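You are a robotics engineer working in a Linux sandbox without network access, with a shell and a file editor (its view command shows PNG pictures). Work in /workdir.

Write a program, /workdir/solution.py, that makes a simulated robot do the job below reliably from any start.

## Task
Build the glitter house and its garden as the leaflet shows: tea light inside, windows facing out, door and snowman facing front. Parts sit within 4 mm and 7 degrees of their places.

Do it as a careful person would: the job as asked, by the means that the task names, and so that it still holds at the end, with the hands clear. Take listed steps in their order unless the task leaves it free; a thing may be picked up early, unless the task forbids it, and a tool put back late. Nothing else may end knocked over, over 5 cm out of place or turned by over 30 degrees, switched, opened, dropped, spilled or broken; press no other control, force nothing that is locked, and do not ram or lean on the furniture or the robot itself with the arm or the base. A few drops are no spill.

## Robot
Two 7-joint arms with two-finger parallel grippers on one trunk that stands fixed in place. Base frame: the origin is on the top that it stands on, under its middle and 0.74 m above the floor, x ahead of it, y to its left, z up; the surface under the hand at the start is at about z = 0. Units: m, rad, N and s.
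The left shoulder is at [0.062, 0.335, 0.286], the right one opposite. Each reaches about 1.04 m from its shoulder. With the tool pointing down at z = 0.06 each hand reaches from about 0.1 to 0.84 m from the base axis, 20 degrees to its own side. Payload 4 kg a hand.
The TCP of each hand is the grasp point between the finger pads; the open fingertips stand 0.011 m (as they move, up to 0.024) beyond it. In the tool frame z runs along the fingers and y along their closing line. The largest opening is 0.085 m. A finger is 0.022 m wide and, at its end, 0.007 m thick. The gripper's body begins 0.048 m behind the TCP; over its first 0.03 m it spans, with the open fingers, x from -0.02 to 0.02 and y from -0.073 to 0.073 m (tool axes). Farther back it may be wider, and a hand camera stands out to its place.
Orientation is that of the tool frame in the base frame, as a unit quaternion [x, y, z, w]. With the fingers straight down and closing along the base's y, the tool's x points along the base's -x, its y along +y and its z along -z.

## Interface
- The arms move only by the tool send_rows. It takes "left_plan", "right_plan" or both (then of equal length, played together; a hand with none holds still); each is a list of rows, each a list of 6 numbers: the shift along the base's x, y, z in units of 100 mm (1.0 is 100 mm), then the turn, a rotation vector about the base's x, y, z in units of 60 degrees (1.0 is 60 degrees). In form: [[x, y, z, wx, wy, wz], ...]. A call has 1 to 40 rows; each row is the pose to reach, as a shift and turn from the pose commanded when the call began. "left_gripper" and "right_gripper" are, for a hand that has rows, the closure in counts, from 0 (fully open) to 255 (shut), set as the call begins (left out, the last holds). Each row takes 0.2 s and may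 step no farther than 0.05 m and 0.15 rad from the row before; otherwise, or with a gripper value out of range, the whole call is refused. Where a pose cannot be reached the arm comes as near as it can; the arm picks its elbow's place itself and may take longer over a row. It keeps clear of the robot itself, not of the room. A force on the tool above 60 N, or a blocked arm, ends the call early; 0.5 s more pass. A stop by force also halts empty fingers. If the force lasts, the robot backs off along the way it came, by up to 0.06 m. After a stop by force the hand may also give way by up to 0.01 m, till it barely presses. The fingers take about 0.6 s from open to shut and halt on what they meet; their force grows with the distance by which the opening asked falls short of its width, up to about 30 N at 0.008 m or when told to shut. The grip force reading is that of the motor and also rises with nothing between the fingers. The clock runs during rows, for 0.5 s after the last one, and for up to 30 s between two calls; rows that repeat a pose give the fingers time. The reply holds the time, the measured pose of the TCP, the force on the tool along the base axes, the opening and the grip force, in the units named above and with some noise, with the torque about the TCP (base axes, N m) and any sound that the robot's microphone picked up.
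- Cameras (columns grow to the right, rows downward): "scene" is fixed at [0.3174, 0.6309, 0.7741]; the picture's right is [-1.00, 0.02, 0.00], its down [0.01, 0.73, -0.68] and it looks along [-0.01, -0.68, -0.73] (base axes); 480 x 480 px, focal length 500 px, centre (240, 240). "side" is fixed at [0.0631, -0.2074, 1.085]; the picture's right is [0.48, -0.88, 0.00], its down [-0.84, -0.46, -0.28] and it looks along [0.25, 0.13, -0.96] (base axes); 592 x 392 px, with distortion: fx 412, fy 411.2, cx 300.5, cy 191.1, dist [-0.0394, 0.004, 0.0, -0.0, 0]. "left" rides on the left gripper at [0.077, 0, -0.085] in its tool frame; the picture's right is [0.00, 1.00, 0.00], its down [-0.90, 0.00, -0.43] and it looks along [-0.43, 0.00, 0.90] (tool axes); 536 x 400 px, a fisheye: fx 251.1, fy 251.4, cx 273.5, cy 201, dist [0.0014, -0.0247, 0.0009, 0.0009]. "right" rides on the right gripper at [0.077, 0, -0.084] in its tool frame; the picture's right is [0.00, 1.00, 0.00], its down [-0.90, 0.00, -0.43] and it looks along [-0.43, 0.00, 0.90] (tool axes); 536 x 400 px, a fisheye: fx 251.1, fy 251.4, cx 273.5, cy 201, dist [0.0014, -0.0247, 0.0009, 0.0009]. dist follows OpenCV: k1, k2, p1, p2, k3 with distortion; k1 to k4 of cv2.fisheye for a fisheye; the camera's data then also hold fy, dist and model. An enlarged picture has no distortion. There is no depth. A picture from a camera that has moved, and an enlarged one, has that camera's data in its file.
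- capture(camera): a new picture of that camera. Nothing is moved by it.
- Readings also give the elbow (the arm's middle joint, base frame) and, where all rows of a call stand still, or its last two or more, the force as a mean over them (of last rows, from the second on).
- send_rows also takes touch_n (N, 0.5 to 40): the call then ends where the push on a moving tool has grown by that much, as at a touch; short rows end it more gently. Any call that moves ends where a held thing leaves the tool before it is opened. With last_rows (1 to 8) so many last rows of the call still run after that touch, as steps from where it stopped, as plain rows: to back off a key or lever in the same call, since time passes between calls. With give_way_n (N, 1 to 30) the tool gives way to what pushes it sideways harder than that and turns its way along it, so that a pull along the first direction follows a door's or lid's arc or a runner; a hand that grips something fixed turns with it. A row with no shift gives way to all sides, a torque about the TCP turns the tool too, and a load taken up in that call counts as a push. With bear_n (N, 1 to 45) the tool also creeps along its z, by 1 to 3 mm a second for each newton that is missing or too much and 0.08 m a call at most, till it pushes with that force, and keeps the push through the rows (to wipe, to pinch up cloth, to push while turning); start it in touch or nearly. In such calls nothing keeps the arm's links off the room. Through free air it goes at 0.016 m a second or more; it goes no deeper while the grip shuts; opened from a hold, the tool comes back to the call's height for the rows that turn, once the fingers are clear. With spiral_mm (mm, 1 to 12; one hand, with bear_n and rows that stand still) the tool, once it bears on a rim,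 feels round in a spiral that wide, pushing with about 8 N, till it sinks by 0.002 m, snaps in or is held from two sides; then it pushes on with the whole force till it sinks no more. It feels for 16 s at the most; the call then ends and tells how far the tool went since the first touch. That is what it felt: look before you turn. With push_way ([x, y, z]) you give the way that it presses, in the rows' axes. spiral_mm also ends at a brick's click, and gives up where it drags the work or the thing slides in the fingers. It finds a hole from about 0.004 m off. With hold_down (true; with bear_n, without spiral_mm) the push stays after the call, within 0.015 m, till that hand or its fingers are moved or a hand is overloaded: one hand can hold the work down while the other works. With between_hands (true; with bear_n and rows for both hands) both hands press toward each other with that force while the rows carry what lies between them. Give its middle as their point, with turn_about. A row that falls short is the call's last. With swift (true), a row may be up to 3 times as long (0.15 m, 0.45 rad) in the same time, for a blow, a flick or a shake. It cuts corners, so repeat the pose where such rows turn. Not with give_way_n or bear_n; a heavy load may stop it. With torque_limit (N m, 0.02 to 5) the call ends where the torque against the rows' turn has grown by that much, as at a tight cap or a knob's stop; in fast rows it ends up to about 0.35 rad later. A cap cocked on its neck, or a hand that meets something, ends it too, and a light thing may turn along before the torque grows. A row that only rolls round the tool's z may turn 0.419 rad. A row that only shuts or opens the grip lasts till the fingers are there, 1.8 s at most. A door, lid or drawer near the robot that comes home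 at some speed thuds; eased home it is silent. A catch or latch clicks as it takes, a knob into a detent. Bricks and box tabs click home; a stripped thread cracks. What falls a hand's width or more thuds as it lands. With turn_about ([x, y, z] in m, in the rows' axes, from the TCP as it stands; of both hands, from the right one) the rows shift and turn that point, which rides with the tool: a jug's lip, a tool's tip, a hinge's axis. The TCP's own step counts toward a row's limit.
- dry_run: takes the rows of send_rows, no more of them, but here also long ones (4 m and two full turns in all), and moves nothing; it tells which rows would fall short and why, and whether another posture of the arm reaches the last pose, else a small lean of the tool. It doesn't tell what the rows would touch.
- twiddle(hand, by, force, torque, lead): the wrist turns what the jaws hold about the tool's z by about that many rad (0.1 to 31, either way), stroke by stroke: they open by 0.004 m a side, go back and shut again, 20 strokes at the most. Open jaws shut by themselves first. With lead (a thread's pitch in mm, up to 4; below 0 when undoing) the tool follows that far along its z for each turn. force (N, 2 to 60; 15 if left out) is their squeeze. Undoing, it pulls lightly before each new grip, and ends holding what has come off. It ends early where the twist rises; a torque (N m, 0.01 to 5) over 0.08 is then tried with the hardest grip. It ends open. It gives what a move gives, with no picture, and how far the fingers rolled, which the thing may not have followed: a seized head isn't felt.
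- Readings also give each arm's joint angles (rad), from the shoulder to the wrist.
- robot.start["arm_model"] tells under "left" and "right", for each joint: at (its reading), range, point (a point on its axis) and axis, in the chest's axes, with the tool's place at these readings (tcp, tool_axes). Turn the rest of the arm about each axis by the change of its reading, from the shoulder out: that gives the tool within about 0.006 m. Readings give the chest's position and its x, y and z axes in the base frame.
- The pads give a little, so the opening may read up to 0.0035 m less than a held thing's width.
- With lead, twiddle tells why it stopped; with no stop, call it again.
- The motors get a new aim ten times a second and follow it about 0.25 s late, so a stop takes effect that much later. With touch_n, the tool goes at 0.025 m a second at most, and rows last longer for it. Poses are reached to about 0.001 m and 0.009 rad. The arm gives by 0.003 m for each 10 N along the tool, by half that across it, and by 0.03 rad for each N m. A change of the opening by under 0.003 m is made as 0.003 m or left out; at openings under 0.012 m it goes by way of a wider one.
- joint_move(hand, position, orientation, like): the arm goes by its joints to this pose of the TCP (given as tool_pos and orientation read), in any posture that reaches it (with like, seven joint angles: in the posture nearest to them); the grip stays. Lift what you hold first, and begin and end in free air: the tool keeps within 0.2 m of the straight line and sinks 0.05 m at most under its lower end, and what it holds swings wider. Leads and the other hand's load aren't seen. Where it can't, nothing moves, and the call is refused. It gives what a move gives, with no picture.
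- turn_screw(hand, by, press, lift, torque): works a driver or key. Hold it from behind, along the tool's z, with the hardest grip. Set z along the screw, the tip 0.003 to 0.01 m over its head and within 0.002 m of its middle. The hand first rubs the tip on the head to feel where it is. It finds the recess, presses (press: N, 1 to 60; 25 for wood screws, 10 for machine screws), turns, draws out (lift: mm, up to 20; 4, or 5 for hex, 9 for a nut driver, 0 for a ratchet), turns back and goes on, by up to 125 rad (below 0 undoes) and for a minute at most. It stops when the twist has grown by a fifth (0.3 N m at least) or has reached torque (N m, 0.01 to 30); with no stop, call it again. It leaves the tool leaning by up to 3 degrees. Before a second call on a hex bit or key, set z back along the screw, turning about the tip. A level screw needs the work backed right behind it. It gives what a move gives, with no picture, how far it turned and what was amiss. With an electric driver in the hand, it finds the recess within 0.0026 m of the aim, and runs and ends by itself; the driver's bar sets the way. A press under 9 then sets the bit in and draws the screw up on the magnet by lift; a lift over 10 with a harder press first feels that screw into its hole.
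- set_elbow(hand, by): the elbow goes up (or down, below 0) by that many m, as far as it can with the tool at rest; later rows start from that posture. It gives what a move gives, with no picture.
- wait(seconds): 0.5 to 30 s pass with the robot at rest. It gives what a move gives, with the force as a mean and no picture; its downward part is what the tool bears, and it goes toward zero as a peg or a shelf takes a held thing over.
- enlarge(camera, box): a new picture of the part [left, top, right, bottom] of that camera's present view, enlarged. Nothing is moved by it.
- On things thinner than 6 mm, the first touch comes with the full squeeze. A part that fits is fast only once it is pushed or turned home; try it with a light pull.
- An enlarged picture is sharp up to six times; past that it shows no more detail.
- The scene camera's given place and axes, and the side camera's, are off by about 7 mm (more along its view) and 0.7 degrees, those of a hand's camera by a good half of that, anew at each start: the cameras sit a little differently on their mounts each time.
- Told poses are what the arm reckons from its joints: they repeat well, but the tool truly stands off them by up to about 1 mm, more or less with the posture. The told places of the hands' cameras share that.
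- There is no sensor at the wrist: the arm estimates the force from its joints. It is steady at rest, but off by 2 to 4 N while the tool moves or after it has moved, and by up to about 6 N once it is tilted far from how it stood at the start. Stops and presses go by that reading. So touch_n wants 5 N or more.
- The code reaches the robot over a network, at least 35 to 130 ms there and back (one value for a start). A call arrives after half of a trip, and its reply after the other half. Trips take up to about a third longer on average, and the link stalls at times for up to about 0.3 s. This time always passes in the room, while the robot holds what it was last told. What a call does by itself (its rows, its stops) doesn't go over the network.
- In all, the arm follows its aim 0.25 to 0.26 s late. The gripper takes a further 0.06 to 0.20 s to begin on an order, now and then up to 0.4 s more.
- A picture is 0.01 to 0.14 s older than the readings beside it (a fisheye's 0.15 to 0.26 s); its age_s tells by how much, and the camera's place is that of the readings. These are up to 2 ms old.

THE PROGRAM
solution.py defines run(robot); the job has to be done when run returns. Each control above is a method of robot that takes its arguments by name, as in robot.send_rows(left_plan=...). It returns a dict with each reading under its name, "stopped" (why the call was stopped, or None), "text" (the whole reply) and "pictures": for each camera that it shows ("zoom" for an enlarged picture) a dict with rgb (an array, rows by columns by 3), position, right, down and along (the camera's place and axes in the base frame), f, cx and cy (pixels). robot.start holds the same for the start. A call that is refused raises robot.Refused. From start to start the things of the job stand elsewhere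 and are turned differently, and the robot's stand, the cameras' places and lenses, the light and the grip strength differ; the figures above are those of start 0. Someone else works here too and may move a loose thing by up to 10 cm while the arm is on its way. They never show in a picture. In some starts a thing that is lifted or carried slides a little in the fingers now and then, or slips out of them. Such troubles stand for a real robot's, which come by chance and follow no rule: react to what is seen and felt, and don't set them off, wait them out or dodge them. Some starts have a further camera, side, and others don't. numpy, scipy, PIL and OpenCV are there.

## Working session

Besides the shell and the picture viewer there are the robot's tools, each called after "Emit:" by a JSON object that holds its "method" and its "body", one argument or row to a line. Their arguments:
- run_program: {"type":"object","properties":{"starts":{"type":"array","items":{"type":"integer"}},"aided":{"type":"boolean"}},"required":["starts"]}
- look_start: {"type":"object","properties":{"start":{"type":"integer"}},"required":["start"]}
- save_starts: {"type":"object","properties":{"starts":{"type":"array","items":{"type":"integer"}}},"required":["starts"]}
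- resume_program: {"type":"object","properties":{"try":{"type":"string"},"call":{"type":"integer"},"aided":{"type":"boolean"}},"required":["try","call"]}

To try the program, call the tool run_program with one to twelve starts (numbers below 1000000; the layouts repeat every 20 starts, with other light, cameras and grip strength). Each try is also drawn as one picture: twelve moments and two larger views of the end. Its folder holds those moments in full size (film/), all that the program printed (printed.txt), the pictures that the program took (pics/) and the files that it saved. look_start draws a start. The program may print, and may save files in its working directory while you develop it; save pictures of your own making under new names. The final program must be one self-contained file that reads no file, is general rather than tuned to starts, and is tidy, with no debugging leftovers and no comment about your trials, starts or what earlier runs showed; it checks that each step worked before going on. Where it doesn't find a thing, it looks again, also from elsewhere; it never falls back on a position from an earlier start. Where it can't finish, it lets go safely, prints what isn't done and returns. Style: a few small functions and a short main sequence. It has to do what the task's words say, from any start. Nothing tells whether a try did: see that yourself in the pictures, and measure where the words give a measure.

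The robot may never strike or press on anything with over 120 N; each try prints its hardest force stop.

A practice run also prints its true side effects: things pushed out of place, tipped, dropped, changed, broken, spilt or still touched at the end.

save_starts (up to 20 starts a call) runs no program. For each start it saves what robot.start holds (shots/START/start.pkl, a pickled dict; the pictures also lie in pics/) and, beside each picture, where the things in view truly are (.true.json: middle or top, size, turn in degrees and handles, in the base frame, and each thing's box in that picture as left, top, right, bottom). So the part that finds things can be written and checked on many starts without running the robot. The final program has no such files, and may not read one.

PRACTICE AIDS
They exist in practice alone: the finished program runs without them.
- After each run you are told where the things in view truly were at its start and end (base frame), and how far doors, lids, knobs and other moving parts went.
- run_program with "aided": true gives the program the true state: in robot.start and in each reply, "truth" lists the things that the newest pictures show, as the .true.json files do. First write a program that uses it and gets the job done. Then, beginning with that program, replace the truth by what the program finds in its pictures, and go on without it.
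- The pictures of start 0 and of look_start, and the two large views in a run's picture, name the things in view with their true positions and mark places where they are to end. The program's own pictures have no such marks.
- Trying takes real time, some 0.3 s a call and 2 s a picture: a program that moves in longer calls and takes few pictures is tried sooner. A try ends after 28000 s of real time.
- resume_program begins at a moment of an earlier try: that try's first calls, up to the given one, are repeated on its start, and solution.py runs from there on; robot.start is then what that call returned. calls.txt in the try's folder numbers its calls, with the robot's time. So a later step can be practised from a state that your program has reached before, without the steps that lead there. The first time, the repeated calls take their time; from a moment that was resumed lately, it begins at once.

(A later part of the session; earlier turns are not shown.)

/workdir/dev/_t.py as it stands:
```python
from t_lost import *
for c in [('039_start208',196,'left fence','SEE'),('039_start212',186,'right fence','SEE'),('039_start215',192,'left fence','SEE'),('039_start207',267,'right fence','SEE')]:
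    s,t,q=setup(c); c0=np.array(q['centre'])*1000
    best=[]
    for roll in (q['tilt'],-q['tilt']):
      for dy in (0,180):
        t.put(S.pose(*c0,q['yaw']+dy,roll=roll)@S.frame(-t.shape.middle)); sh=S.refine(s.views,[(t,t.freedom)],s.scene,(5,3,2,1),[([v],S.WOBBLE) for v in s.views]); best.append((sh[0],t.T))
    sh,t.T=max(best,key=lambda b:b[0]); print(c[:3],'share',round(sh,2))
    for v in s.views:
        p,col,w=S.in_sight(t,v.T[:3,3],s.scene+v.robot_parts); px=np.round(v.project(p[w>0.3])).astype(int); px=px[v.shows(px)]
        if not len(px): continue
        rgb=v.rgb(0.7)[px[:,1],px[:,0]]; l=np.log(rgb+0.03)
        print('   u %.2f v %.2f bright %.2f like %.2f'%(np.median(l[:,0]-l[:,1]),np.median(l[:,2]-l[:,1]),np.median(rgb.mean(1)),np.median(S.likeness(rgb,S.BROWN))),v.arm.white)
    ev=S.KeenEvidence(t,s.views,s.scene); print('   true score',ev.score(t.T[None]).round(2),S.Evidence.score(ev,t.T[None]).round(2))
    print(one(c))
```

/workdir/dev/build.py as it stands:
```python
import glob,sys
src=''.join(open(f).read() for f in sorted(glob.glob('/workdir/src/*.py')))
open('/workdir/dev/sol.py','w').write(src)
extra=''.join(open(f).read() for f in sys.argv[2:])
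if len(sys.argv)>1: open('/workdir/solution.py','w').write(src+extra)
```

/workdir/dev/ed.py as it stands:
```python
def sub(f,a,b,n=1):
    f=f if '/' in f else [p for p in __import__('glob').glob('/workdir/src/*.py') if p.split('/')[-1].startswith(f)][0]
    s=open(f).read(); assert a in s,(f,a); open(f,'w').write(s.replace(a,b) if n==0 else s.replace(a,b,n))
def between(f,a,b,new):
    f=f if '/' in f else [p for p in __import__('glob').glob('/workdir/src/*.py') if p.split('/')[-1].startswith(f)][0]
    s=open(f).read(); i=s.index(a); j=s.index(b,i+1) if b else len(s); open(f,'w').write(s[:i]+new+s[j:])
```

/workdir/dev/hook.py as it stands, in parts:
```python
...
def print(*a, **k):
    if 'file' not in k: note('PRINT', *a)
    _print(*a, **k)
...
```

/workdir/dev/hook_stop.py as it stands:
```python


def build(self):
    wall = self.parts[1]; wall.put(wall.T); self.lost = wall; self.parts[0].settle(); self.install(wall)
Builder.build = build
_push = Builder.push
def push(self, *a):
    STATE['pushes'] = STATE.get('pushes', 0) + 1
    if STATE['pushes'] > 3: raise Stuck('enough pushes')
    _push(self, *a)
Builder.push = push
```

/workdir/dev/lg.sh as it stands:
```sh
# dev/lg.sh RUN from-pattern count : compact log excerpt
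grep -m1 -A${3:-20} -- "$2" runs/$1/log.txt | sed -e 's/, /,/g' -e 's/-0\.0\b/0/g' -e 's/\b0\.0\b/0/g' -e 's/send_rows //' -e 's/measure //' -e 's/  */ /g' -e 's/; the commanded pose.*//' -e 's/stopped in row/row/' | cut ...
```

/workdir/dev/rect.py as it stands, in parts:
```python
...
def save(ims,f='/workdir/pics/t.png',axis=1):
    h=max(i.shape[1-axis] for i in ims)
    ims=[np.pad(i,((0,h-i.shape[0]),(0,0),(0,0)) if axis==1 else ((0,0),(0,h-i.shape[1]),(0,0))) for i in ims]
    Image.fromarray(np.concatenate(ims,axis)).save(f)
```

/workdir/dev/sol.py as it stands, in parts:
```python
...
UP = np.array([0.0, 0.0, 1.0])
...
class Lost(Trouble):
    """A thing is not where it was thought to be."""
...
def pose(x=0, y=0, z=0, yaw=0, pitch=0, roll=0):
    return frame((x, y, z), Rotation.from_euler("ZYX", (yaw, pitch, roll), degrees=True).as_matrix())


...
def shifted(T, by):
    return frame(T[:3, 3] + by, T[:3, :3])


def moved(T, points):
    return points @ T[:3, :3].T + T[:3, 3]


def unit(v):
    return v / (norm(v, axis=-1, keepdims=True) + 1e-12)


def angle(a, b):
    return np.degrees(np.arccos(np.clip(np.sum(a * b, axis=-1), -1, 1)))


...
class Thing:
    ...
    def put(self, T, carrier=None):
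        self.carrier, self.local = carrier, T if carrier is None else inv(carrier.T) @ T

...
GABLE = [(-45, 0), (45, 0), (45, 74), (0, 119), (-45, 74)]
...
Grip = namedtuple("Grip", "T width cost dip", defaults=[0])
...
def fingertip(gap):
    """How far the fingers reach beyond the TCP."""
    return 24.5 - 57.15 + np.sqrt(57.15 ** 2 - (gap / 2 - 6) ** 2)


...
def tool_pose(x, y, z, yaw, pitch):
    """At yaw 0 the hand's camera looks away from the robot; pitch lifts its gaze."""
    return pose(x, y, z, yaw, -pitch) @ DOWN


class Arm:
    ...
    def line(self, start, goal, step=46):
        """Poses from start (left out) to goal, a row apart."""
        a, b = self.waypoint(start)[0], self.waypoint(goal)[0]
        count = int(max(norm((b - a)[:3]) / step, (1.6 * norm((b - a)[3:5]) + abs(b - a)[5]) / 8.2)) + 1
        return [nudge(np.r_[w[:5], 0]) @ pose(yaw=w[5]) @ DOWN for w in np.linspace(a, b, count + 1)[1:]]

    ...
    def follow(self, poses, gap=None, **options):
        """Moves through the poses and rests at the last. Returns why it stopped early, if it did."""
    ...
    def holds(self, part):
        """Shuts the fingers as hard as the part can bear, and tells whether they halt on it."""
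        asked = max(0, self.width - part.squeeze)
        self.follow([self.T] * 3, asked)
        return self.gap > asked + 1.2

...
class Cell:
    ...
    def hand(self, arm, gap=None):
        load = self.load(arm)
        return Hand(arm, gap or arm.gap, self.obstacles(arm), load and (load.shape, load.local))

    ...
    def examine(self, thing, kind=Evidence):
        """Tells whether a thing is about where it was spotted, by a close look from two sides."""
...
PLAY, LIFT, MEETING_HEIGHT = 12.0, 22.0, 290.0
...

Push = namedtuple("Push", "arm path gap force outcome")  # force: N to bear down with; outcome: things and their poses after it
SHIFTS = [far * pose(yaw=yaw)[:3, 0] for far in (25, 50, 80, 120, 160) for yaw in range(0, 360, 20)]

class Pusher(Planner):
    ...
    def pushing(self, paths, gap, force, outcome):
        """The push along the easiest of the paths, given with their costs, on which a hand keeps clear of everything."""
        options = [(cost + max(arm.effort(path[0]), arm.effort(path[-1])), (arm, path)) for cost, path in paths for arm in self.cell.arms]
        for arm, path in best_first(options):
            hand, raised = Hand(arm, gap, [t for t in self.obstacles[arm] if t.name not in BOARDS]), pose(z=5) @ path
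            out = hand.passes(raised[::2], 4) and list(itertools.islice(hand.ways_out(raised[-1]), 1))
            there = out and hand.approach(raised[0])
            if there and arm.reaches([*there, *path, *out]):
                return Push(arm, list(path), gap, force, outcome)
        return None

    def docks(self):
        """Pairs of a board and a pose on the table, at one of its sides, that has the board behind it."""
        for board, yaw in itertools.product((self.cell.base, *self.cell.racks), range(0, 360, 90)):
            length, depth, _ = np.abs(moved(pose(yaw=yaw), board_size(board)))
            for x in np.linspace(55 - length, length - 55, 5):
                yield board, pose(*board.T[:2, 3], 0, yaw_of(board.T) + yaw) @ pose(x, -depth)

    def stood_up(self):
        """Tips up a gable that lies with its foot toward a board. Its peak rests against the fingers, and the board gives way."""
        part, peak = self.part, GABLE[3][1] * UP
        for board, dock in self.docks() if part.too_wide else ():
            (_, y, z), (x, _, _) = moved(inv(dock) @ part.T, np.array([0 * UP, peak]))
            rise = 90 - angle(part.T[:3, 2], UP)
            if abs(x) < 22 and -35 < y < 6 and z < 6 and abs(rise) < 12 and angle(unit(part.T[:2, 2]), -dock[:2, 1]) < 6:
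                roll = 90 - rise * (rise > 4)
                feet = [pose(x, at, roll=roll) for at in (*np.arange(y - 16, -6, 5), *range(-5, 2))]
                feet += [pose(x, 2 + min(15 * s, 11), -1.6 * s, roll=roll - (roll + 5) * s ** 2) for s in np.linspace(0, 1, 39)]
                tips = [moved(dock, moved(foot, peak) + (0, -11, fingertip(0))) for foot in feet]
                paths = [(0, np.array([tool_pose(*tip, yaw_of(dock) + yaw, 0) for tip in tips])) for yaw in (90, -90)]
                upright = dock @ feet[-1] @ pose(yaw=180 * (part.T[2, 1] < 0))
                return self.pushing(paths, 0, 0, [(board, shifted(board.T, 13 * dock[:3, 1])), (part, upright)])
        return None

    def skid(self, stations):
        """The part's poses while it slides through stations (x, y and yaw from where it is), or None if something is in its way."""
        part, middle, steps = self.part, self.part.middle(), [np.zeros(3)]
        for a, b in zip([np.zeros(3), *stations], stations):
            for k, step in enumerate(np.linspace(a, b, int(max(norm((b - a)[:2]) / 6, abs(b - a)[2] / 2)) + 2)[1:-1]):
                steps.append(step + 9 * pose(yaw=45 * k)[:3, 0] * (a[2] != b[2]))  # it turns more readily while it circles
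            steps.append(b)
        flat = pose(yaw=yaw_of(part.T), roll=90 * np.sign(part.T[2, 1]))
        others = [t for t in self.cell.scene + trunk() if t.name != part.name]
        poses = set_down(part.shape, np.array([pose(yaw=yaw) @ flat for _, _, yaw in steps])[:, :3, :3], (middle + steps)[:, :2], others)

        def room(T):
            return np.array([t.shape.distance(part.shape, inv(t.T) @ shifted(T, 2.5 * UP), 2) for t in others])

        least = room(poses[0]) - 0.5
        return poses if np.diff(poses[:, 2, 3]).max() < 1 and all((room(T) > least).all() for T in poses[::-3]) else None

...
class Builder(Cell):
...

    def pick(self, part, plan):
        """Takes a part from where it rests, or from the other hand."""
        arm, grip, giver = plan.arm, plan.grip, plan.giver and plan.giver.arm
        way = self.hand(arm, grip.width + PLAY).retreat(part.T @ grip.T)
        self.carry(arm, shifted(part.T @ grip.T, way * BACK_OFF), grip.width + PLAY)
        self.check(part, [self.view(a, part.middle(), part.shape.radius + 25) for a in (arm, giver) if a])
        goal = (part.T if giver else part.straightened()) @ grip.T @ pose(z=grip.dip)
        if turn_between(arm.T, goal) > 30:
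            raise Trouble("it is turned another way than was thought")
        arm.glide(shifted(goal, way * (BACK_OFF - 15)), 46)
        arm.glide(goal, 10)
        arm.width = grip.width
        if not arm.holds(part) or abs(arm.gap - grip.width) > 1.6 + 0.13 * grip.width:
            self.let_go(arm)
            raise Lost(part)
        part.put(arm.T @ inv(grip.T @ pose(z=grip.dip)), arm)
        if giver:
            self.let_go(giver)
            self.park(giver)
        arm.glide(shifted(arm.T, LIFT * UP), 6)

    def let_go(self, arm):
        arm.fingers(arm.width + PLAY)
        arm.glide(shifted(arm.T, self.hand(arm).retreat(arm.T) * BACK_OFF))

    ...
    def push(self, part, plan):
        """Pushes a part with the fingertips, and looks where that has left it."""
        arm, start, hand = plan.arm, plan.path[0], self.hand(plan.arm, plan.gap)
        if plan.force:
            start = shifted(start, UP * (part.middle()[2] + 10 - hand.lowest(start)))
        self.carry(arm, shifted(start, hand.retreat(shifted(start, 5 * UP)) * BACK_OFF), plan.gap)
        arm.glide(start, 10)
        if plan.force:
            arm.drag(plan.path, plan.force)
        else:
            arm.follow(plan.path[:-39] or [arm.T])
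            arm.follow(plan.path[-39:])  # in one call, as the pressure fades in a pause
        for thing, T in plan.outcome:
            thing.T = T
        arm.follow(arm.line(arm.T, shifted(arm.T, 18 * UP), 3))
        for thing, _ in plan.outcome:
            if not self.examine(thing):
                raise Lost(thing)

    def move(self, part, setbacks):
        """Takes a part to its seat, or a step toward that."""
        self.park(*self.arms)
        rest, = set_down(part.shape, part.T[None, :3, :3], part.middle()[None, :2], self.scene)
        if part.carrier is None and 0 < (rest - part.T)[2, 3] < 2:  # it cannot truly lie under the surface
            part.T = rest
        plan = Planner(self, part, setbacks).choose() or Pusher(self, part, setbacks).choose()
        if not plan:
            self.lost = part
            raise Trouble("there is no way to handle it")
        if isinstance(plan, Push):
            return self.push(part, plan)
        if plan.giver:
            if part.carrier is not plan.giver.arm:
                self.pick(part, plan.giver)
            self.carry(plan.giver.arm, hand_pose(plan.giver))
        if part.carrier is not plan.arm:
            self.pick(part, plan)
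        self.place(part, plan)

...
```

```bash
cd /workdir/dev; cat > _e.py <<'EOF'
from ed import *
between('g','    def stood_up(self):','    def skid(self, stations):','''    def stood_up(self):
        """Tips a gable that lies with its foot toward a board up into the open hand. One pad lifts its peak, as the board gives way."""
        part, peak, gap = self.part, GABLE[3][1] * UP, 60
        for board, dock in self.docks() if part.too_wide else ():
            (_, y, z), (x, _, _) = moved(inv(dock) @ part.T, np.array([0 * UP, peak]))
            rise = 90 - angle(part.T[:3, 2], UP)
            if abs(x) < 22 and -35 < y < 6 and z < 6 and abs(rise) < 12 and angle(unit(part.T[:2, 2]), -dock[:2, 1]) < 6:
                roll = 90 - rise * (rise > 4)
                feet = [pose(x, at, -1.5, roll=roll) for at in (*np.arange(y - 12, -4, 5), -3, -1, 1)]
                feet += [pose(x, 2 + 10 * s, -1.5 - 2 * s, roll=roll - (roll - 20) * s ** 1.5) for s in np.linspace(0, 1, 18)]
                pads = [pose(*moved(foot, peak), roll=5) for foot in feet]
                pads += [pose(x, -29 + 10 * s, 108 - 30 * s, roll=5 - 5 * s) for s in np.linspace(0.1, 1, 7)]
                paths = [(0, dock @ np.array(pads) @ tool_pose(0, gap / 2, fingertip(gap), yaw, 0)) for yaw in (0, 180)]
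                slid = [(thing, shifted(thing.T, far * dock[:3, 1])) for thing, far in ((board, 9), (part, 9 - y))]
                push = self.pushing(paths, gap, 0, slid)
                upright = dock @ pose(x, 11, 0, 180 * (part.T[2, 1] < 0))
                return push and push._replace(grip=Grip(inv(upright) @ push.path[-1], 3, 0))
        return None

''')
sub('g','''Push = namedtuple("Push", "arm path gap force outcome")  # force: N to bear down with; outcome: things and their poses after it''',
'''# force: N to bear down with; outcome: things and their poses after it; grip: the hold in which it is meant to end, if any
Push = namedtuple("Push", "arm path gap force outcome grip", defaults=[None])''')
between('h','''        else:
            arm.follow(plan.path[:-39]''','''    def move(self''','''        else:
            arm.follow(plan.path)
        for thing, T in plan.outcome:
            thing.T = T
        held = plan.grip and self.grasp(part, plan)
        arm.follow(arm.line(arm.T, shifted(arm.T, LIFT * UP), 4))
        for thing, _ in () if held else plan.outcome:
            if not self.examine(thing):
                raise Lost(thing)

''')
sub('h','''        arm.width = grip.width
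        if not arm.holds(part) or abs(arm.gap - grip.width) > 1.6 + 0.13 * grip.width:
            self.let_go(arm)
            raise Lost(part)
        part.put(arm.T @ inv(grip.T @ pose(z=grip.dip)), arm)
''','''        if not self.grasp(part, plan):
            raise Lost(part)
''')
sub('h','''    def pick(self, part, plan):''','''    def grasp(self, part, plan):
        """Shuts the fingers, and tells whether they have got the part; if not, the hand backs off."""
        arm, grip = plan.arm, plan.grip
        arm.width = grip.width
        if arm.holds(part) and abs(arm.gap - grip.width) < 1.6 + 0.13 * grip.width:
            part.put(arm.T @ inv(grip.T @ pose(z=grip.dip)), arm)
            return True
        self.let_go(arm)
        return False

    def pick(self, part, plan):''')
EOF
python3 _e.py; sed -i 's/> 3: raise/> 4: raise/' hook_stop.py; python3 build.py x hook.py /tmp/res.py hook_stop.py; python3 build.py; python3 - <<'EOF'
from sol import *
print(pose(roll=5)[:3,1], moved(pose(0,12,-3.5,roll=20),119*UP), tool_pose(0,0,0,0,0)[:3,:3].round(1))
EOF
cat t_push2.py | head -40
```

```text
[0.         0.9961947  0.08715574] [  0.         -28.70039706 108.32342187] [[-1.  0.  0.]
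 [ 0.  1.  0.]
 [-0.  0. -1.]]
import sys; B=sys.argv[1:]; sys.argv[1:]=[]
from plan_at import *
from multiprocessing import Pool
import io,contextlib,re,traceback,collections,time
C=eval(re.search(r'\nC=(\[.*?\])\ndef',open('t_push.py').read(),re.S).group(1))
def one(c):
  o=io.StringIO()
  with contextlib.redirect_stdout(o):
    run,name=c; l=[l for l in open(f'/workdir/runs/{run}/log.txt') if f'examine {name}' in l and '2v True' in l][-1]
    k=int(re.search(r'#(\d+)',l).group(1)); v=eval(re.search(r'col [\d.]+ (\[.*?\])',l).group(1)); b,by=builder(run,k); p=by[name]; p.put(S.nudge(np.array(v)))
    N=collections.Counter(); P=S.Pusher(b,p,0); t0=time.time()
    def wrap(n):
        f=getattr(P,n)
        def g(*a):
            r=f(*a); N[n,r is not None]+=1; return r
        setattr(P,n,g)
    wrap('skid'); wrap('pushing')
    r=P.choose()
    best=sorted(((min((round(float(S.Hand(b.arms[0],16,[t]).clearance(S.frame(p.middle()+9*S.UP)@g.T,8)),1),t.name) for t in P.obstacles[b.arms[0]] if t.name not in S.BOARDS and S.norm(t.middle()-p.middle())<t.shape.radius+200)) for g in S.pinches(16, 0, (0, -12, 12), (0, -25, 25), range(0, 180, 30))),reverse=True)
    print(run,name,k,p.middle().round(),'tilt',round(S.angle(p.T[:3,1],S.UP)),r and (r.force,len(r.path),r.outcome[-1][1][:3,3].round()),dict(N),'t',round(time.time()-t0),best[0],sum(x[0]>4 for x in best))
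  return o.getvalue()
with Pool(2) as P:
    for r in P.imap(one,[C[int(i)] for i in B] or C,1): print(r,end='',flush=True)
```

```bash
cd /workdir/dev; cat > _e.py <<'EOF'
from ed import *
sub('g','pose(z=5) @ path','pose(z=7) @ path')
EOF
python3 _e.py; python3 build.py x hook.py /tmp/res.py hook_stop.py; python3 build.py; sed "s/^C=eval.*/C=[('046_start205','back wall')]/" t_push2.py > _t.py; python3 _t.py
```

```text
046_start205 back wall 18 [490. 324.   1.] tilt 180 (0, 30, array([421., 324.,   1.])) {('pushing', True): 1} t 0 (8.0, 'door wall') 93
```

Emit:
{"method": "resume_program", "body": {
  "try": "039_start205",
  "call": 143,
  "aided": true
}}

```text
start 205: the program ran to its end; ended at 642 s after 105 calls; force stops 1, the hardest at 74 N; side effects: none; picture: runs/049_start205/film.png
truly, at the start (base frame, m): snowy base middle [0.353, 0.016, 0.013], turned -99.0 degrees; battery tea light middle [0.283, 0.233, 0.037], turned 90.0 degrees; door wall middle [0.374, 0.345, 0.066], turned -90.0 degrees; back wall middle [0.43, 0.345, 0.066], turned -90.0 degrees; side wall middle [0.378, 0.233, 0.042], turned -90.0 degrees; side wall middle [0.43, 0.233, 0.042], turned -90.0 degrees; house roof middle [0.429, -0.421, 0.049], turned -56.0 degrees; green tree half middle [0.253, -0.227, 0.057], turned -90.0 degrees; teal tree half middle [0.365, -0.227, 0.057], turned -90.0 degrees; green tree half middle [0.309, -0.227, 0.057], turned -90.0 degrees; teal tree half middle [0.421, -0.227, 0.057], turned -90.0 degrees; picket fence middle [0.263, 0.345, 0.029], turned -90.0 degrees; picket fence middle [0.318, 0.345, 0.029], turned -90.0 degrees; snowman body middle [0.479, -0.235, 0.015], turned -84.0 degrees; snowman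 head middle [0.182, -0.188, 0.015], turned -5.0 degrees; street lamp middle [0.263, -0.383, 0.053], turned -90.0 degrees
truly, at the end (base frame, m): snowy base middle [0.353, 0.016, 0.013], turned -99.0 degrees; battery tea light middle [0.385, 0.01, 0.04], turned 151.0 degrees; door wall middle [0.329, 0.34, 0.065], turned -90.0 degrees; back wall middle [0.47, 0.316, 0.002], turned -90.0 degrees; side wall middle [0.335, 0.231, 0.042], turned -90.0 degrees; side wall middle [0.387, 0.231, 0.042], turned -90.0 degrees; house roof middle [0.429, -0.421, 0.049], turned -56.0 degrees; green tree half middle [0.253, -0.227, 0.057], turned -90.0 degrees; teal tree half middle [0.365, -0.227, 0.057], turned -90.0 degrees; green tree half middle [0.309, -0.227, 0.057], turned -90.0 degrees; teal tree half middle [0.421, -0.227, 0.057], turned -90.0 degrees; picket fence middle [0.221, 0.342, 0.029], turned -90.0 degrees; picket fence middle [0.276, 0.341, 0.029], turned -90.0 degrees; snowman body middle [0.479, -0.235, 0.015], turned -84.0 degrees; snowman head middle [0.182, -0.188, 0.015], turned -5.0 degrees; street lamp middle [0.263, -0.383, 0.053], turned -90.0 degrees
Stopped, as enough pushes. Not in place: back wall, door wall, left wall, right wall, roof, left green tree half, right green tree half, left teal tree half, right teal tree half, street lamp, snowman body, snowman head, left fence, right fence.
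```

```bash
cd /workdir; bash dev/lg.sh 049_start205 "choose" 60 180
```

```text
 160 397.5 choose back wall NONE
 161 397.5 choose PUSH back wall left press 0 rows 7 lean 0 turn 0 to [460.1,330.6,1.5,-65.1,75.4,-75.4]
 170 419.4 fit_closely #3 examine back wall 0.97 1v True col 0.78 [450.9,327.7,0.3,-67.1,71.7,-72.4] true[0.8,-0.7,1.2] y-94.0/-94 t90/89.5
 173 427.1 fit_closely #4 examine back wall 0.97 2v True col 0.70 [451.1,327.0,0.7,-67.3,72.0,-72.0] true[0.6,-0.1,1.2] y-94.0/-94 t90/89.9
 175 433.0 choose back wall NONE
 176 433.0 choose PUSH back wall left press 0 rows 31 lean 5 turn 5 to [438.2,327.0,1.6,-67.3,72.0,-72.0]
 180 450.1 SHORT [20.7 1.2 23. ] 5.5 [ -9. 25. -13. 117. 10. 34. -101.] 32
 181 453.4 left gap 0 29.2 F [0.4,-0.1,1.4] z 128.3 row 4 (left hand): the arm was blocked
 187 463.4 fit_closely #5 examine wall rack 0.65 1v True col 0.93 [322.2,293.3,0,0,0,-91.0] 
 190 475.1 fit_closely #6 examine wall rack 0.72 2v True col 0.92 [322.7,294.2,0,0,0,-91.0] 
 193 484.6 fit_closely #7 examine back wall 0.96 1v True col 0.79 [439.5,320.0,0.6,-68.6,69.9,-70.4] true[0,-0.8,1.1] y-91.0/-91 t90/89.7
 196 493.0 fit_closely #8 examine back wall 0.96 2v True col 0.66 [438.9,319.5,0.6,-68.5,70.0,-70.2] true[0.6,-0.3,1.1] y-91.0/-91 t90/89.8
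 198 498.5 choose back wall NONE
 199 498.5 choose PUSH back wall left press 0 rows 31 lean 5 turn 5 to [424.1,319.7,1.6,-68.5,70.0,-70.2]
 203 516.3 SHORT [20.9 -0.8 21.4] 5.3 [ -11. 24. -16. 119. 12. 33. -102.] 32
 204 519.2 left gap 0 30.4 F [-0.1,-1.3,1.2] z 126.8 row 4 (left hand): the arm was blocked
 210 528.7 fit_closely #9 examine wall rack 0.66 1v True col 0.92 [307.4,292.3,0,0,0,-90.6] 
 213 538.8 fit_closely #10 examine wall rack 0.75 2v True col 0.93 [307.9,293.6,0,0,0,-90.5] 
 216 548.2 fit_closely #11 examine back wall 0.93 1v True col 0.78 [423.8,318.8,0.6,-69.0,69.7,-69.8] true[-0.3,-1.1,1.3] y-91.0/-91 t90/90.0
 219 556.7 fit_closely #12 examine back wall 0.95 2v True col 0.67 [423.4,318.0,0.6,-68.8,69.6,-69.8] true[0.1,-0.3,1.2] y-91.0/-91 t90/89.8
 221 562.1 choose back wall NONE
 222 562.1 choose PUSH back wall left press 0 rows 31 lean 5 turn 5 to [409.1,318.1,1.6,-68.8,69.6,-69.8]
 227 584.9 SHORT [19.7 -1.1 21.1] 5.3 [-40. 35. -59. 121. 47. 44. 41.] 32
 228 586.0 left gap 31.9 0 F [1.8,0.3,5.0] z 128.4 row 1 (left hand): the force on the tool passed its limit at 74 N (the readings are from after the stop)
 229 587.8 SHORT [-2.4 0. -4.3] 1.5 [-40. 34. -59. 120. 46. 44. 42.] 4
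 234 596.2 fit_closely #13 examine wall rack 0.56 1v True col 0.88 [295.5,294.2,0,0,0,-90.3] 
 237 608.2 fit_closely #14 examine wall rack 0.62 2v True col 0.88 [295.2,292.5,0,0,0,-90.2] 
 240 618.3 fit_closely #15 examine back wall 0.91 1v True col 0.63 [410.5,315.7,0.5,-69.0,69.4,-69.4] true[0,0.5,1.3] y-90.0/-90 t90/89.9
 244 627.8 fit_closely #16 examine back wall 0.91 2v True col 0.66 [410.3,316.2,0.4,-69.2,69.4,-69.5] true[0.2,0.1,1.5] y-90.0/-90 t90/89.9
 247 637.0 choose back wall NONE
 248 637.0 choose PUSH back wall left press 0 rows 31 lean 5 turn 5 to [396.3,316.2,1.5,-69.2,69.4,-69.5]
 248 637.0 PRINT Stopped,as enough pushes. Not in place: back wall,door wall,left wall,right wall,roof,left green tree half,right green tree half,left teal tree half,right teal tre
 248 637.0 END real 369 cpu 133
```

```bash
cd /workdir; ls runs/049_start205/film; sed -n 179,184p runs/049_start205/calls.txt | cut -c1-200
```

```text
00_328s.png
01_364s.png
02_395s.png
03_417s.png
04_441s.png
05_470s.png
06_496s.png
07_523s.png
08_551s.png
09_585s.png
10_616s.png
11_642s.png
179 443.1 s send_rows
180 450.1 s send_rows
181 453.4 s send_rows
182 455.2 s send_rows
183 457.1 s send_rows
184 459.1 s send_rows
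```

View /workdir/runs/049_start205/film.png

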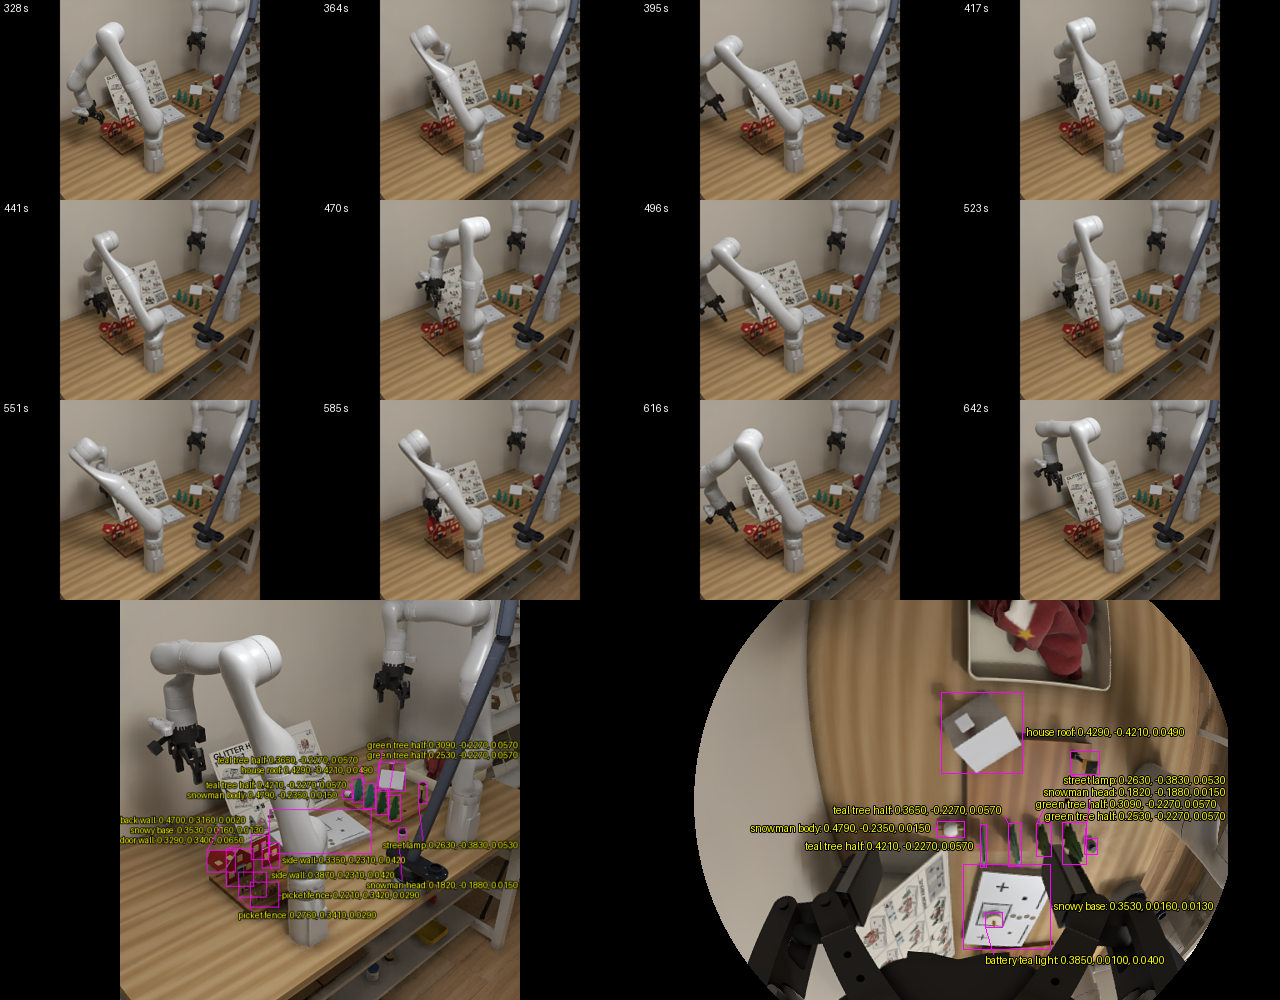

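```bash
cd /workdir; python3 -c "
from PIL import Image
i=Image.open('runs/049_start205/film/09_585s.png'); print(i.size); w,h=i.size
i.crop((int(w*.1),int(h*.35),int(w*.45),int(h*.8))).resize((630,810),Image.LANCZOS).save('/tmp/z585.png')"
```

```text
(640, 400)
```

View /tmp/z585.png

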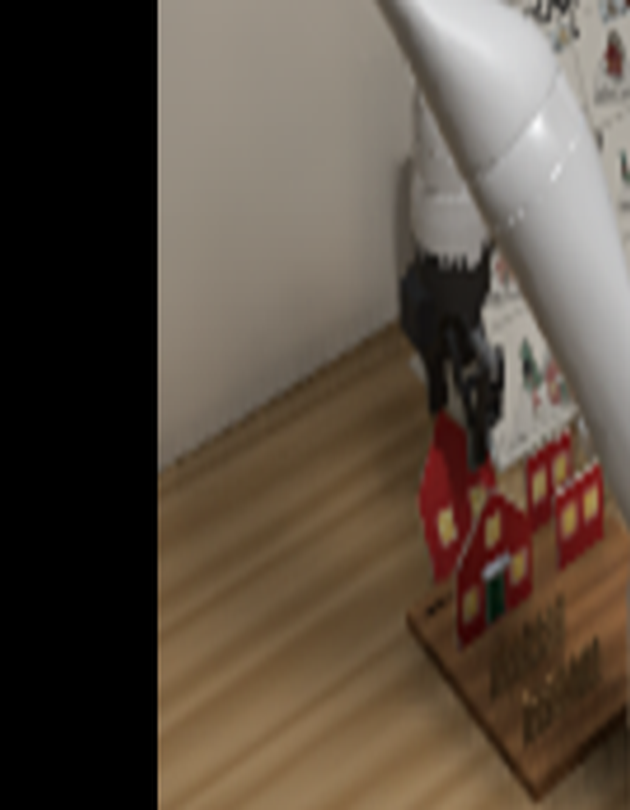

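```bash
cd /workdir/dev; cat > _e.py <<'EOF'
from ed import *
between('g','''                feet += [pose(x, 2 + 10 * s''','''                paths = [(0, dock''','''                feet += [pose(x, 2 + min(13 * s, 8), -1.5, roll=roll - (roll + 5) * s ** 1.5) for s in np.linspace(0, 1, 22)]
                pads = [pose(*tip, roll=5 + tip[2] / 12) for tip in (moved(foot, peak) for foot in feet + feet[-1:])]
                pads += [pose(x, *at) for at in ((20, 123, 0, 0, 15), (20, 132, 0, 0, 15), (0, 132, 0, 0, 7), (-16, 130), (-16, 104), (-19, 78))]
''')
sub('g','''[pose(x, *at) for at in ((20, 123, 0, 0, 15), (20, 132, 0, 0, 15), (0, 132, 0, 0, 7), (-16, 130), (-16, 104), (-19, 78))]''',
'''[pose(x, ahead, up, roll=max(0, 7 + 0.4 * ahead)) for ahead, up in OVER_THE_PEAK]''')
sub('g','''SHIFTS = [''','''OVER_THE_PEAK = [(20, 123), (20, 132), (0, 132), (-17, 130), (-17, 104), (-19, 78)]
SHIFTS = [''')
EOF
python3 _e.py; python3 build.py x hook.py /tmp/res.py hook_stop.py; python3 build.py; python3 _t.py
```

```text
046_start205 back wall 18 [490. 324.   1.] tilt 180 (0, 34, array([421., 324.,   1.])) {('pushing', True): 1} t 0 (8.0, 'door wall') 93
```

Emit:
{"method": "resume_program", "body": {
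  "try": "039_start205",
  "call": 143,
  "aided": true
}}

```text
start 205: the program ran to its end; ended at 803 s after 141 calls; force stops 0; side effects: none; picture: runs/050_start205/film.png
truly, at the start (base frame, m): snowy base middle [0.353, 0.016, 0.013], turned -99.0 degrees; battery tea light middle [0.283, 0.233, 0.037], turned 90.0 degrees; door wall middle [0.374, 0.345, 0.066], turned -90.0 degrees; back wall middle [0.43, 0.345, 0.066], turned -90.0 degrees; side wall middle [0.378, 0.233, 0.042], turned -90.0 degrees; side wall middle [0.43, 0.233, 0.042], turned -90.0 degrees; house roof middle [0.429, -0.421, 0.049], turned -56.0 degrees; green tree half middle [0.253, -0.227, 0.057], turned -90.0 degrees; teal tree half middle [0.365, -0.227, 0.057], turned -90.0 degrees; green tree half middle [0.309, -0.227, 0.057], turned -90.0 degrees; teal tree half middle [0.421, -0.227, 0.057], turned -90.0 degrees; picket fence middle [0.263, 0.345, 0.029], turned -90.0 degrees; picket fence middle [0.318, 0.345, 0.029], turned -90.0 degrees; snowman body middle [0.479, -0.235, 0.015], turned -84.0 degrees; snowman head middle [0.182, -0.188, 0.015], turned -5.0 degrees; street lamp middle [0.263, -0.383, 0.053], turned -90.0 degrees
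truly, at the end (base frame, m): snowy base middle [0.353, 0.016, 0.013], turned -99.0 degrees; battery tea light middle [0.385, 0.01, 0.04], turned 151.0 degrees; door wall middle [0.339, 0.348, 0.065], turned -81.0 degrees; back wall middle [0.393, 0.435, 0.014], turned -84.0 degrees; side wall middle [0.363, 0.239, 0.042], turned -81.0 degrees; side wall middle [0.414, 0.247, 0.042], turned -81.0 degrees; house roof middle [0.429, -0.421, 0.049], turned -56.0 degrees; green tree half middle [0.253, -0.227, 0.057], turned -90.0 degrees; teal tree half middle [0.365, -0.227, 0.057], turned -90.0 degrees; green tree half middle [0.309, -0.227, 0.057], turned -90.0 degrees; teal tree half middle [0.421, -0.227, 0.057], turned -90.0 degrees; picket fence middle [0.231, 0.331, 0.029], turned -81.0 degrees; picket fence middle [0.286, 0.34, 0.029], turned -81.0 degrees; snowman body middle [0.479, -0.235, 0.015], turned -84.0 degrees; snowman head middle [0.182, -0.188, 0.015], turned -5.0 degrees; street lamp middle [0.263, -0.383, 0.053], turned -90.0 degrees
Stopped, as enough pushes. Not in place: back wall, door wall, left wall, right wall, roof, left green tree half, right green tree half, left teal tree half, right teal tree half, street lamp, snowman body, snowman head, left fence, right fence.
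```

```bash
cd /workdir; bash dev/lg.sh 050_start205 "choose" 50 200
```

```text
 160 398.9 choose back wall NONE
 161 398.9 choose PUSH back wall left press 0 rows 7 lean 0 turn 0 to [460.3,330.9,1.5,-65.1,75.4,-75.4]
 170 421.0 fit_closely #3 examine back wall 0.98 1v True col 0.78 [452.3,326.6,0.5,-67.7,71.0,-71.6] true[1.3,-0.7,1.1] y-93.0/-93 t90/89.6
 173 428.8 fit_closely #4 examine back wall 0.97 2v True col 0.68 [452.7,326.0,0.7,-67.7,71.3,-71.3] true[0.9,-0.1,1.2] y-93.0/-93 t90/89.9
 175 433.9 choose back wall NONE
 176 433.9 choose PUSH back wall left press 0 rows 35 lean 5 turn 5 to [438.2,326.0,1.6,-67.7,71.3,-71.3]
 181 454.0 left gap 0 29.4 F [0.3,-0.3,1.0] z 96.3 
 187 462.6 fit_closely #5 examine wall rack 0.5 1v True col 0.83 [328.6,293.9,0,0,0,-90.5] 
 190 473.7 fit_closely #6 examine wall rack 0.54 2v True col 0.84 [329.1,294.8,0,0,0,-90.5] 
 193 483.2 fit_closely #7 examine back wall 0.3 1v False col 0.69 [427.8,314.7,53.8,73.2,93.8,49.8] true[-49.7,5.3,-8.8] y-90.0/96 t70/112.7
 196 491.8 fit_closely #8 examine back wall 0.17 2v False col 0.61 [479.6,304.7,9.9,-12.9,-9.0,-100.9] true[-50.5,2.7,-45.7] y-90.0/-101 t70/13.8
 203 505.5 spot #9 back wall 0.51 [489.1,322.6,5.2,57.9,-57.4,-77.4]
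 206 525.6 fit_closely #10 examine back wall 0.97 1v True col 0.93 [488.1,322.1,1.3,54.1,-53.9,-77.7] true[0.7,-1.0,-0.1] y-90.0/-90 t70/69.6
 209 538.1 fit_closely #11 examine back wall 0.88 2v True col 0.76 [487.3,321.5,0.9,54.2,-54.1,-77.6] true[1.6,-0.4,0.5] y-90.0/-90 t70/69.8
 209 538.1 find_again back wall
 211 555.0 choose back wall NONE
 213 555.0 choose PUSH back wall left press 14 rows 103 lean 25 turn 91 to [275.1,421.7,1.5,0.5,127.0,127.0]
 217 576.8 SHORT [ -2.6 -5.5 -12.3] 0.5 [-27. 45. -21. 105. -5. 48. -46.] 7
 218 585.1 SHORT [-0.4 -3.4 -8.3] 0.7 [-44. 45. -17. 108. -1. 50. -29.] 39
 219 587.1 SHORT [-2.9 -0.7 -4.2] 0.8 [-44. 43. -17. 108. -2. 53. -30.] 7
 222 592.9 fit_closely #12 examine back wall 0.08 1v False col 0.53 [248.2,492.5,2.4,-33.2,29.1,-86.8] true[108.8,-71.6,-30.1] y-81.0/-90 t90/39.8
 225 600.7 fit_closely #13 examine back wall 0.07 2v False col 0.31 [270.7,455.4,6.9,18.8,40.4,153.0] true[105.9,-58.0,-39.4] y-81.0/156 t90/32.0
 232 615.1 spot #14 back wall 0.45 [451.9,432.2,20.5,62.1,-75.0,-47.1]
 235 637.9 fit_closely #15 examine back wall 0.98 1v True col 0.81 [453.1,432.5,16.9,58.8,-72.9,-46.7] true[0.7,-0.3,1.3] y-81.0/-81 t90/90.2
 238 652.1 fit_closely #16 examine back wall 0.92 2v True col 0.70 [453.9,431.2,16.5,59.1,-73.0,-46.9] true[-0.1,0.9,1.9] y-81.0/-81 t90/90.4
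 238 652.1 find_again back wall
 252 687.9 #17 inspect base 0.92 d[1.8,-0.4,0,0,0,0] true[2.3,1.8,-0.6] y-99.0/-99 t0/0
 252 687.9 #17 inspect tea light 0.83 d[0.5,0.2,-0.8,-0.2,0.3,0] true[2.5,1.4,1.6] y151.0/-99 t0/0.4
 252 687.9 inspect False
 255 697.2 choose back wall NONE
 256 697.2 choose PUSH back wall left press 0 rows 19 lean 15 turn 0 to [413.9,500.4,1.5,73.2,-62.9,-62.9]
 264 722.6 fit_closely #18 examine back wall 0.04 1v False col 0.86 [413.1,500.8,1.9,74.1,-62.3,-63.4] true[38.7,-56.7,12.4] y-84.0/-81 t90/90.2
 267 730.5 fit_closely #19 examine back wall 0.25 2v False col 0.80 [392.8,424.3,7.7,16.5,-90.8,-123.3] true[25.3,-39.9,-12.6] y-84.0/-152 t90/71.4
 273 742.7 spot #20 back wall 0.36 [451.5,437.2,10.7,54.4,-72.6,-53.7]
 276 765.4 fit_closely #21 examine back wall 0.98 1v True col 0.87 [451.2,441.2,13.9,60.1,-73.0,-52.3] true[1.0,-0.3,0.3] y-84.0/-84 t90/90.2
 279 778.1 fit_closely #22 examine back wall 0.92 2v True col 0.78 [451.9,440.6,13.4,60.3,-73.1,-52.3] true[0.3,0.4,1.0] y-84.0/-84 t90/90.4
 279 778.1 find_again back wall
 282 797.6 joint_move left gap 85.1 0.1 F [-0.3,-1.5,0.2] z 329.5 
 282 797.6 choose back wall NONE
 284 797.6 choose PUSH back wall left press 14 rows 70 lean 25 turn 96 to [330.1,421.3,1.5,0.5,127.0,127.0]
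 284 797.6 PRINT Stopped,as enough pushes. Not in place: back wall,door wall,left wall,right wall,roof,left green tree half,right green tree half,left teal tree half,right teal tree half,street lamp,s
 284 797.6 END real 560 cpu 243
```

```bash
cd /workdir/dev; cat > _e.py <<'EOF'
from ed import *
sub('g','''                feet += [pose(x, 2 + min(13 * s, 8), -1.5, roll=roll - (roll + 5) * s ** 1.5) for s in np.linspace(0, 1, 22)]
''','''                feet += [pose(x, 2 + min(5 * s, 8), -1.5 - s / 3, roll=(roll + 1.5) * (1 + np.cos(s)) / 2 - 1.5)
                         for s in np.linspace(0, np.pi, 24)]
''')
sub('g','feet + feet[-1:])]','feet)]')
sub('g','[(20, 123), (20, 132), (0, 132), (-17, 130), (-17, 104), (-19, 78)]','[(13, 122), (13, 132), (-2, 132), (-18, 130), (-18, 104), (-18, 78)]')
sub('g','roll=max(0, 7 + 0.4 * ahead))','roll=(ahead + 18) / 2.1)')
sub('g','upright = dock @ pose(x, 11,','upright = dock @ pose(x, 12,')
EOF
python3 _e.py; sed -i 's/> 4: raise/> 3: raise/' hook_stop.py; python3 build.py x hook.py /tmp/res.py hook_stop.py; python3 build.py; python3 _t.py
```

```text
046_start205 back wall 18 [490. 324.   1.] tilt 180 (14, 7, array([446., 323.,   2.])) {('pushing', False): 1, ('skid', True): 1, ('pushing', True): 2} t 1 (8.0, 'door wall') 93
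```

Emit:
{"method": "resume_program", "body": {
  "try": "039_start205",
  "call": 143,
  "aided": true
}}

```text
start 205: the program ran to its end; ended at 679 s after 112 calls; force stops 0; side effects: none; picture: runs/051_start205/film.png
truly, at the start (base frame, m): snowy base middle [0.353, 0.016, 0.013], turned -99.0 degrees; battery tea light middle [0.283, 0.233, 0.037], turned 90.0 degrees; door wall middle [0.374, 0.345, 0.066], turned -90.0 degrees; back wall middle [0.43, 0.345, 0.066], turned -90.0 degrees; side wall middle [0.378, 0.233, 0.042], turned -90.0 degrees; side wall middle [0.43, 0.233, 0.042], turned -90.0 degrees; house roof middle [0.429, -0.421, 0.049], turned -56.0 degrees; green tree half middle [0.253, -0.227, 0.057], turned -90.0 degrees; teal tree half middle [0.365, -0.227, 0.057], turned -90.0 degrees; green tree half middle [0.309, -0.227, 0.057], turned -90.0 degrees; teal tree half middle [0.421, -0.227, 0.057], turned -90.0 degrees; picket fence middle [0.263, 0.345, 0.029], turned -90.0 degrees; picket fence middle [0.318, 0.345, 0.029], turned -90.0 degrees; snowman body middle [0.479, -0.235, 0.015], turned -84.0 degrees; snowman head middle [0.182, -0.188, 0.015], turned -5.0 degrees; street lamp middle [0.263, -0.383, 0.053], turned -90.0 degrees
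truly, at the end (base frame, m): snowy base middle [0.353, 0.016, 0.013], turned -99.0 degrees; battery tea light middle [0.385, 0.01, 0.04], turned 151.0 degrees; door wall middle [0.364, 0.343, 0.065], turned -91.0 degrees; back wall middle [0.463, 0.321, 0.014], turned -91.0 degrees; side wall middle [0.369, 0.232, 0.042], turned -91.0 degrees; side wall middle [0.421, 0.231, 0.042], turned -91.0 degrees; house roof middle [0.429, -0.421, 0.049], turned -56.0 degrees; green tree half middle [0.253, -0.227, 0.057], turned -90.0 degrees; teal tree half middle [0.365, -0.227, 0.057], turned -90.0 degrees; green tree half middle [0.309, -0.227, 0.057], turned -90.0 degrees; teal tree half middle [0.421, -0.227, 0.057], turned -90.0 degrees; picket fence middle [0.255, 0.344, 0.029], turned -91.0 degrees; picket fence middle [0.31, 0.344, 0.029], turned -91.0 degrees; snowman body middle [0.479, -0.235, 0.015], turned -84.0 degrees; snowman head middle [0.182, -0.188, 0.015], turned -5.0 degrees; street lamp middle [0.263, -0.383, 0.053], turned -90.0 degrees
Stopped, as enough pushes. Not in place: back wall, door wall, left wall, right wall, roof, left green tree half, right green tree half, left teal tree half, right teal tree half, street lamp, snowman body, snowman head, left fence, right fence.
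```

```bash
cd /workdir; bash dev/lg.sh 051_start205 "choose" 36 200 | tail -32
```

```text
 160 396.2 choose back wall NONE
 161 396.2 choose PUSH back wall left press 0 rows 7 lean 0 turn 0 to [460.2,330.5,1.5,-65.1,75.4,-75.4]
 170 417.9 fit_closely #3 examine back wall 0.97 1v True col 0.78 [452.2,326.6,0.2,-67.6,71.1,-71.7] true[0.4,-0.5,1.4] y-93.0/-93 t90/89.6
 173 425.5 fit_closely #4 examine back wall 0.97 2v True col 0.69 [452.4,326.1,0.7,-67.7,71.4,-71.4] true[0.2,-0.1,1.2] y-93.0/-93 t90/89.9
 175 431.3 choose back wall NONE
 176 431.3 choose PUSH back wall left press 0 rows 36 lean 5 turn 5 to [438.2,326.2,1.6,-67.7,71.4,-71.4]
 181 451.5 left gap 0 29.3 F [0.1,-2.3,0.7] z 96.3 
 187 460.7 fit_closely #5 examine wall rack 0.53 1v True col 0.82 [328.7,293.5,0,0,0,-90.4] 
 190 472.4 fit_closely #6 examine wall rack 0.5 2v True col 0.84 [329.2,294.3,0,0,0,-90.5] 
 193 481.9 fit_closely #7 examine back wall 0.23 1v False col 0.69 [433.0,311.0,67.5,75.8,104.5,42.3] true[-49.7,8.7,-12.7] y-91.0/101 t70/123.4
 196 490.4 fit_closely #8 examine back wall 0.17 2v False col 0.56 [483.2,309.1,0.9,-2.1,0.8,-98.1] true[-52.1,11.1,-38.3] y-91.0/-98 t70/2.0
 203 504.5 spot #9 back wall 0.53 [488.4,321.1,2.1,53.5,-55.1,-78.2]
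 206 525.8 fit_closely #10 examine back wall 0.89 1v True col 0.93 [488.4,321.0,1.0,53.5,-54.8,-78.5] true[0.4,-1.1,0.3] y-91.0/-91 t70/69.6
 209 538.8 fit_closely #11 examine back wall 0.92 2v True col 0.89 [488.2,320.8,1.0,53.6,-54.9,-78.5] true[0.6,-0.9,0.4] y-91.0/-91 t70/69.8
 209 538.8 find_again back wall
 211 551.6 choose back wall NONE
 213 551.6 choose PUSH back wall left press 14 rows 20 lean 0 turn 0 to [593.9,318.9,1.5,68.8,-70.1,-70.1]
 217 569.8 SHORT [ 0.3 -0.2 -12. ] 0.5 [-12. 36. -18. 120. 23. 28. -53.] 7
 218 572.3 left gap 49.9 0 F [0,-0.8,3.2] z 42.0 row 10 (left hand): the held thing left the tool
 222 578.9 fit_closely #12 examine back wall 0.32 1v False col 0.71 [462.8,333.3,37.2,88.1,75.5,62.7] true[-56.7,-9.7,-5.9] y-91.0/86 t77/106.8
 226 588.3 fit_closely #13 examine back wall 0.17 2v False col 0.61 [462.3,322.8,20.1,72.0,81.6,56.9] true[-57.4,-0.7,6.4] y-91.0/91 t77/102.2
 233 601.6 spot #14 back wall 0.47 [520.8,321.0,1.8,59.5,-62.1,-74.6]
 236 623.0 fit_closely #15 examine back wall 0.91 1v True col 0.87 [520.7,320.7,2.5,61.1,-60.2,-76.5] true[0.5,-0.5,-0.9] y-91.0/-91 t77/78.0
 239 637.4 fit_closely #16 examine back wall 0.83 2v True col 0.87 [520.8,321.7,0.5,59.9,-60.7,-74.9] true[0.3,-1.3,1.0] y-91.0/-91 t77/77.8
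 239 637.4 find_again back wall
 251 667.1 #17 inspect base 0.93 d[-0.5,0.8,0,0,0,-0.1] true[0.6,-0.3,-0.6] y-99.0/-99 t0/0
 251 667.1 #17 inspect tea light 0.82 d[0.7,-0.1,-0.7,-0.8,0,0] true[1.0,-0.7,1.5] y151.0/-99 t0/0.8
 251 667.1 inspect False
 253 670.7 choose back wall NONE
 255 670.7 choose PUSH back wall left press 14 rows 108 lean 0 turn 180 to [455.9,320.7,1.5,69.5,68.9,68.9]
 255 670.7 PRINT Stopped,as enough pushes. Not in place: back wall,door wall,left wall,right wall,roof,left green tree half,right green tree half,left teal tree half,right teal tree half,street lamp,s
 255 670.7 END real 412 cpu 185
```

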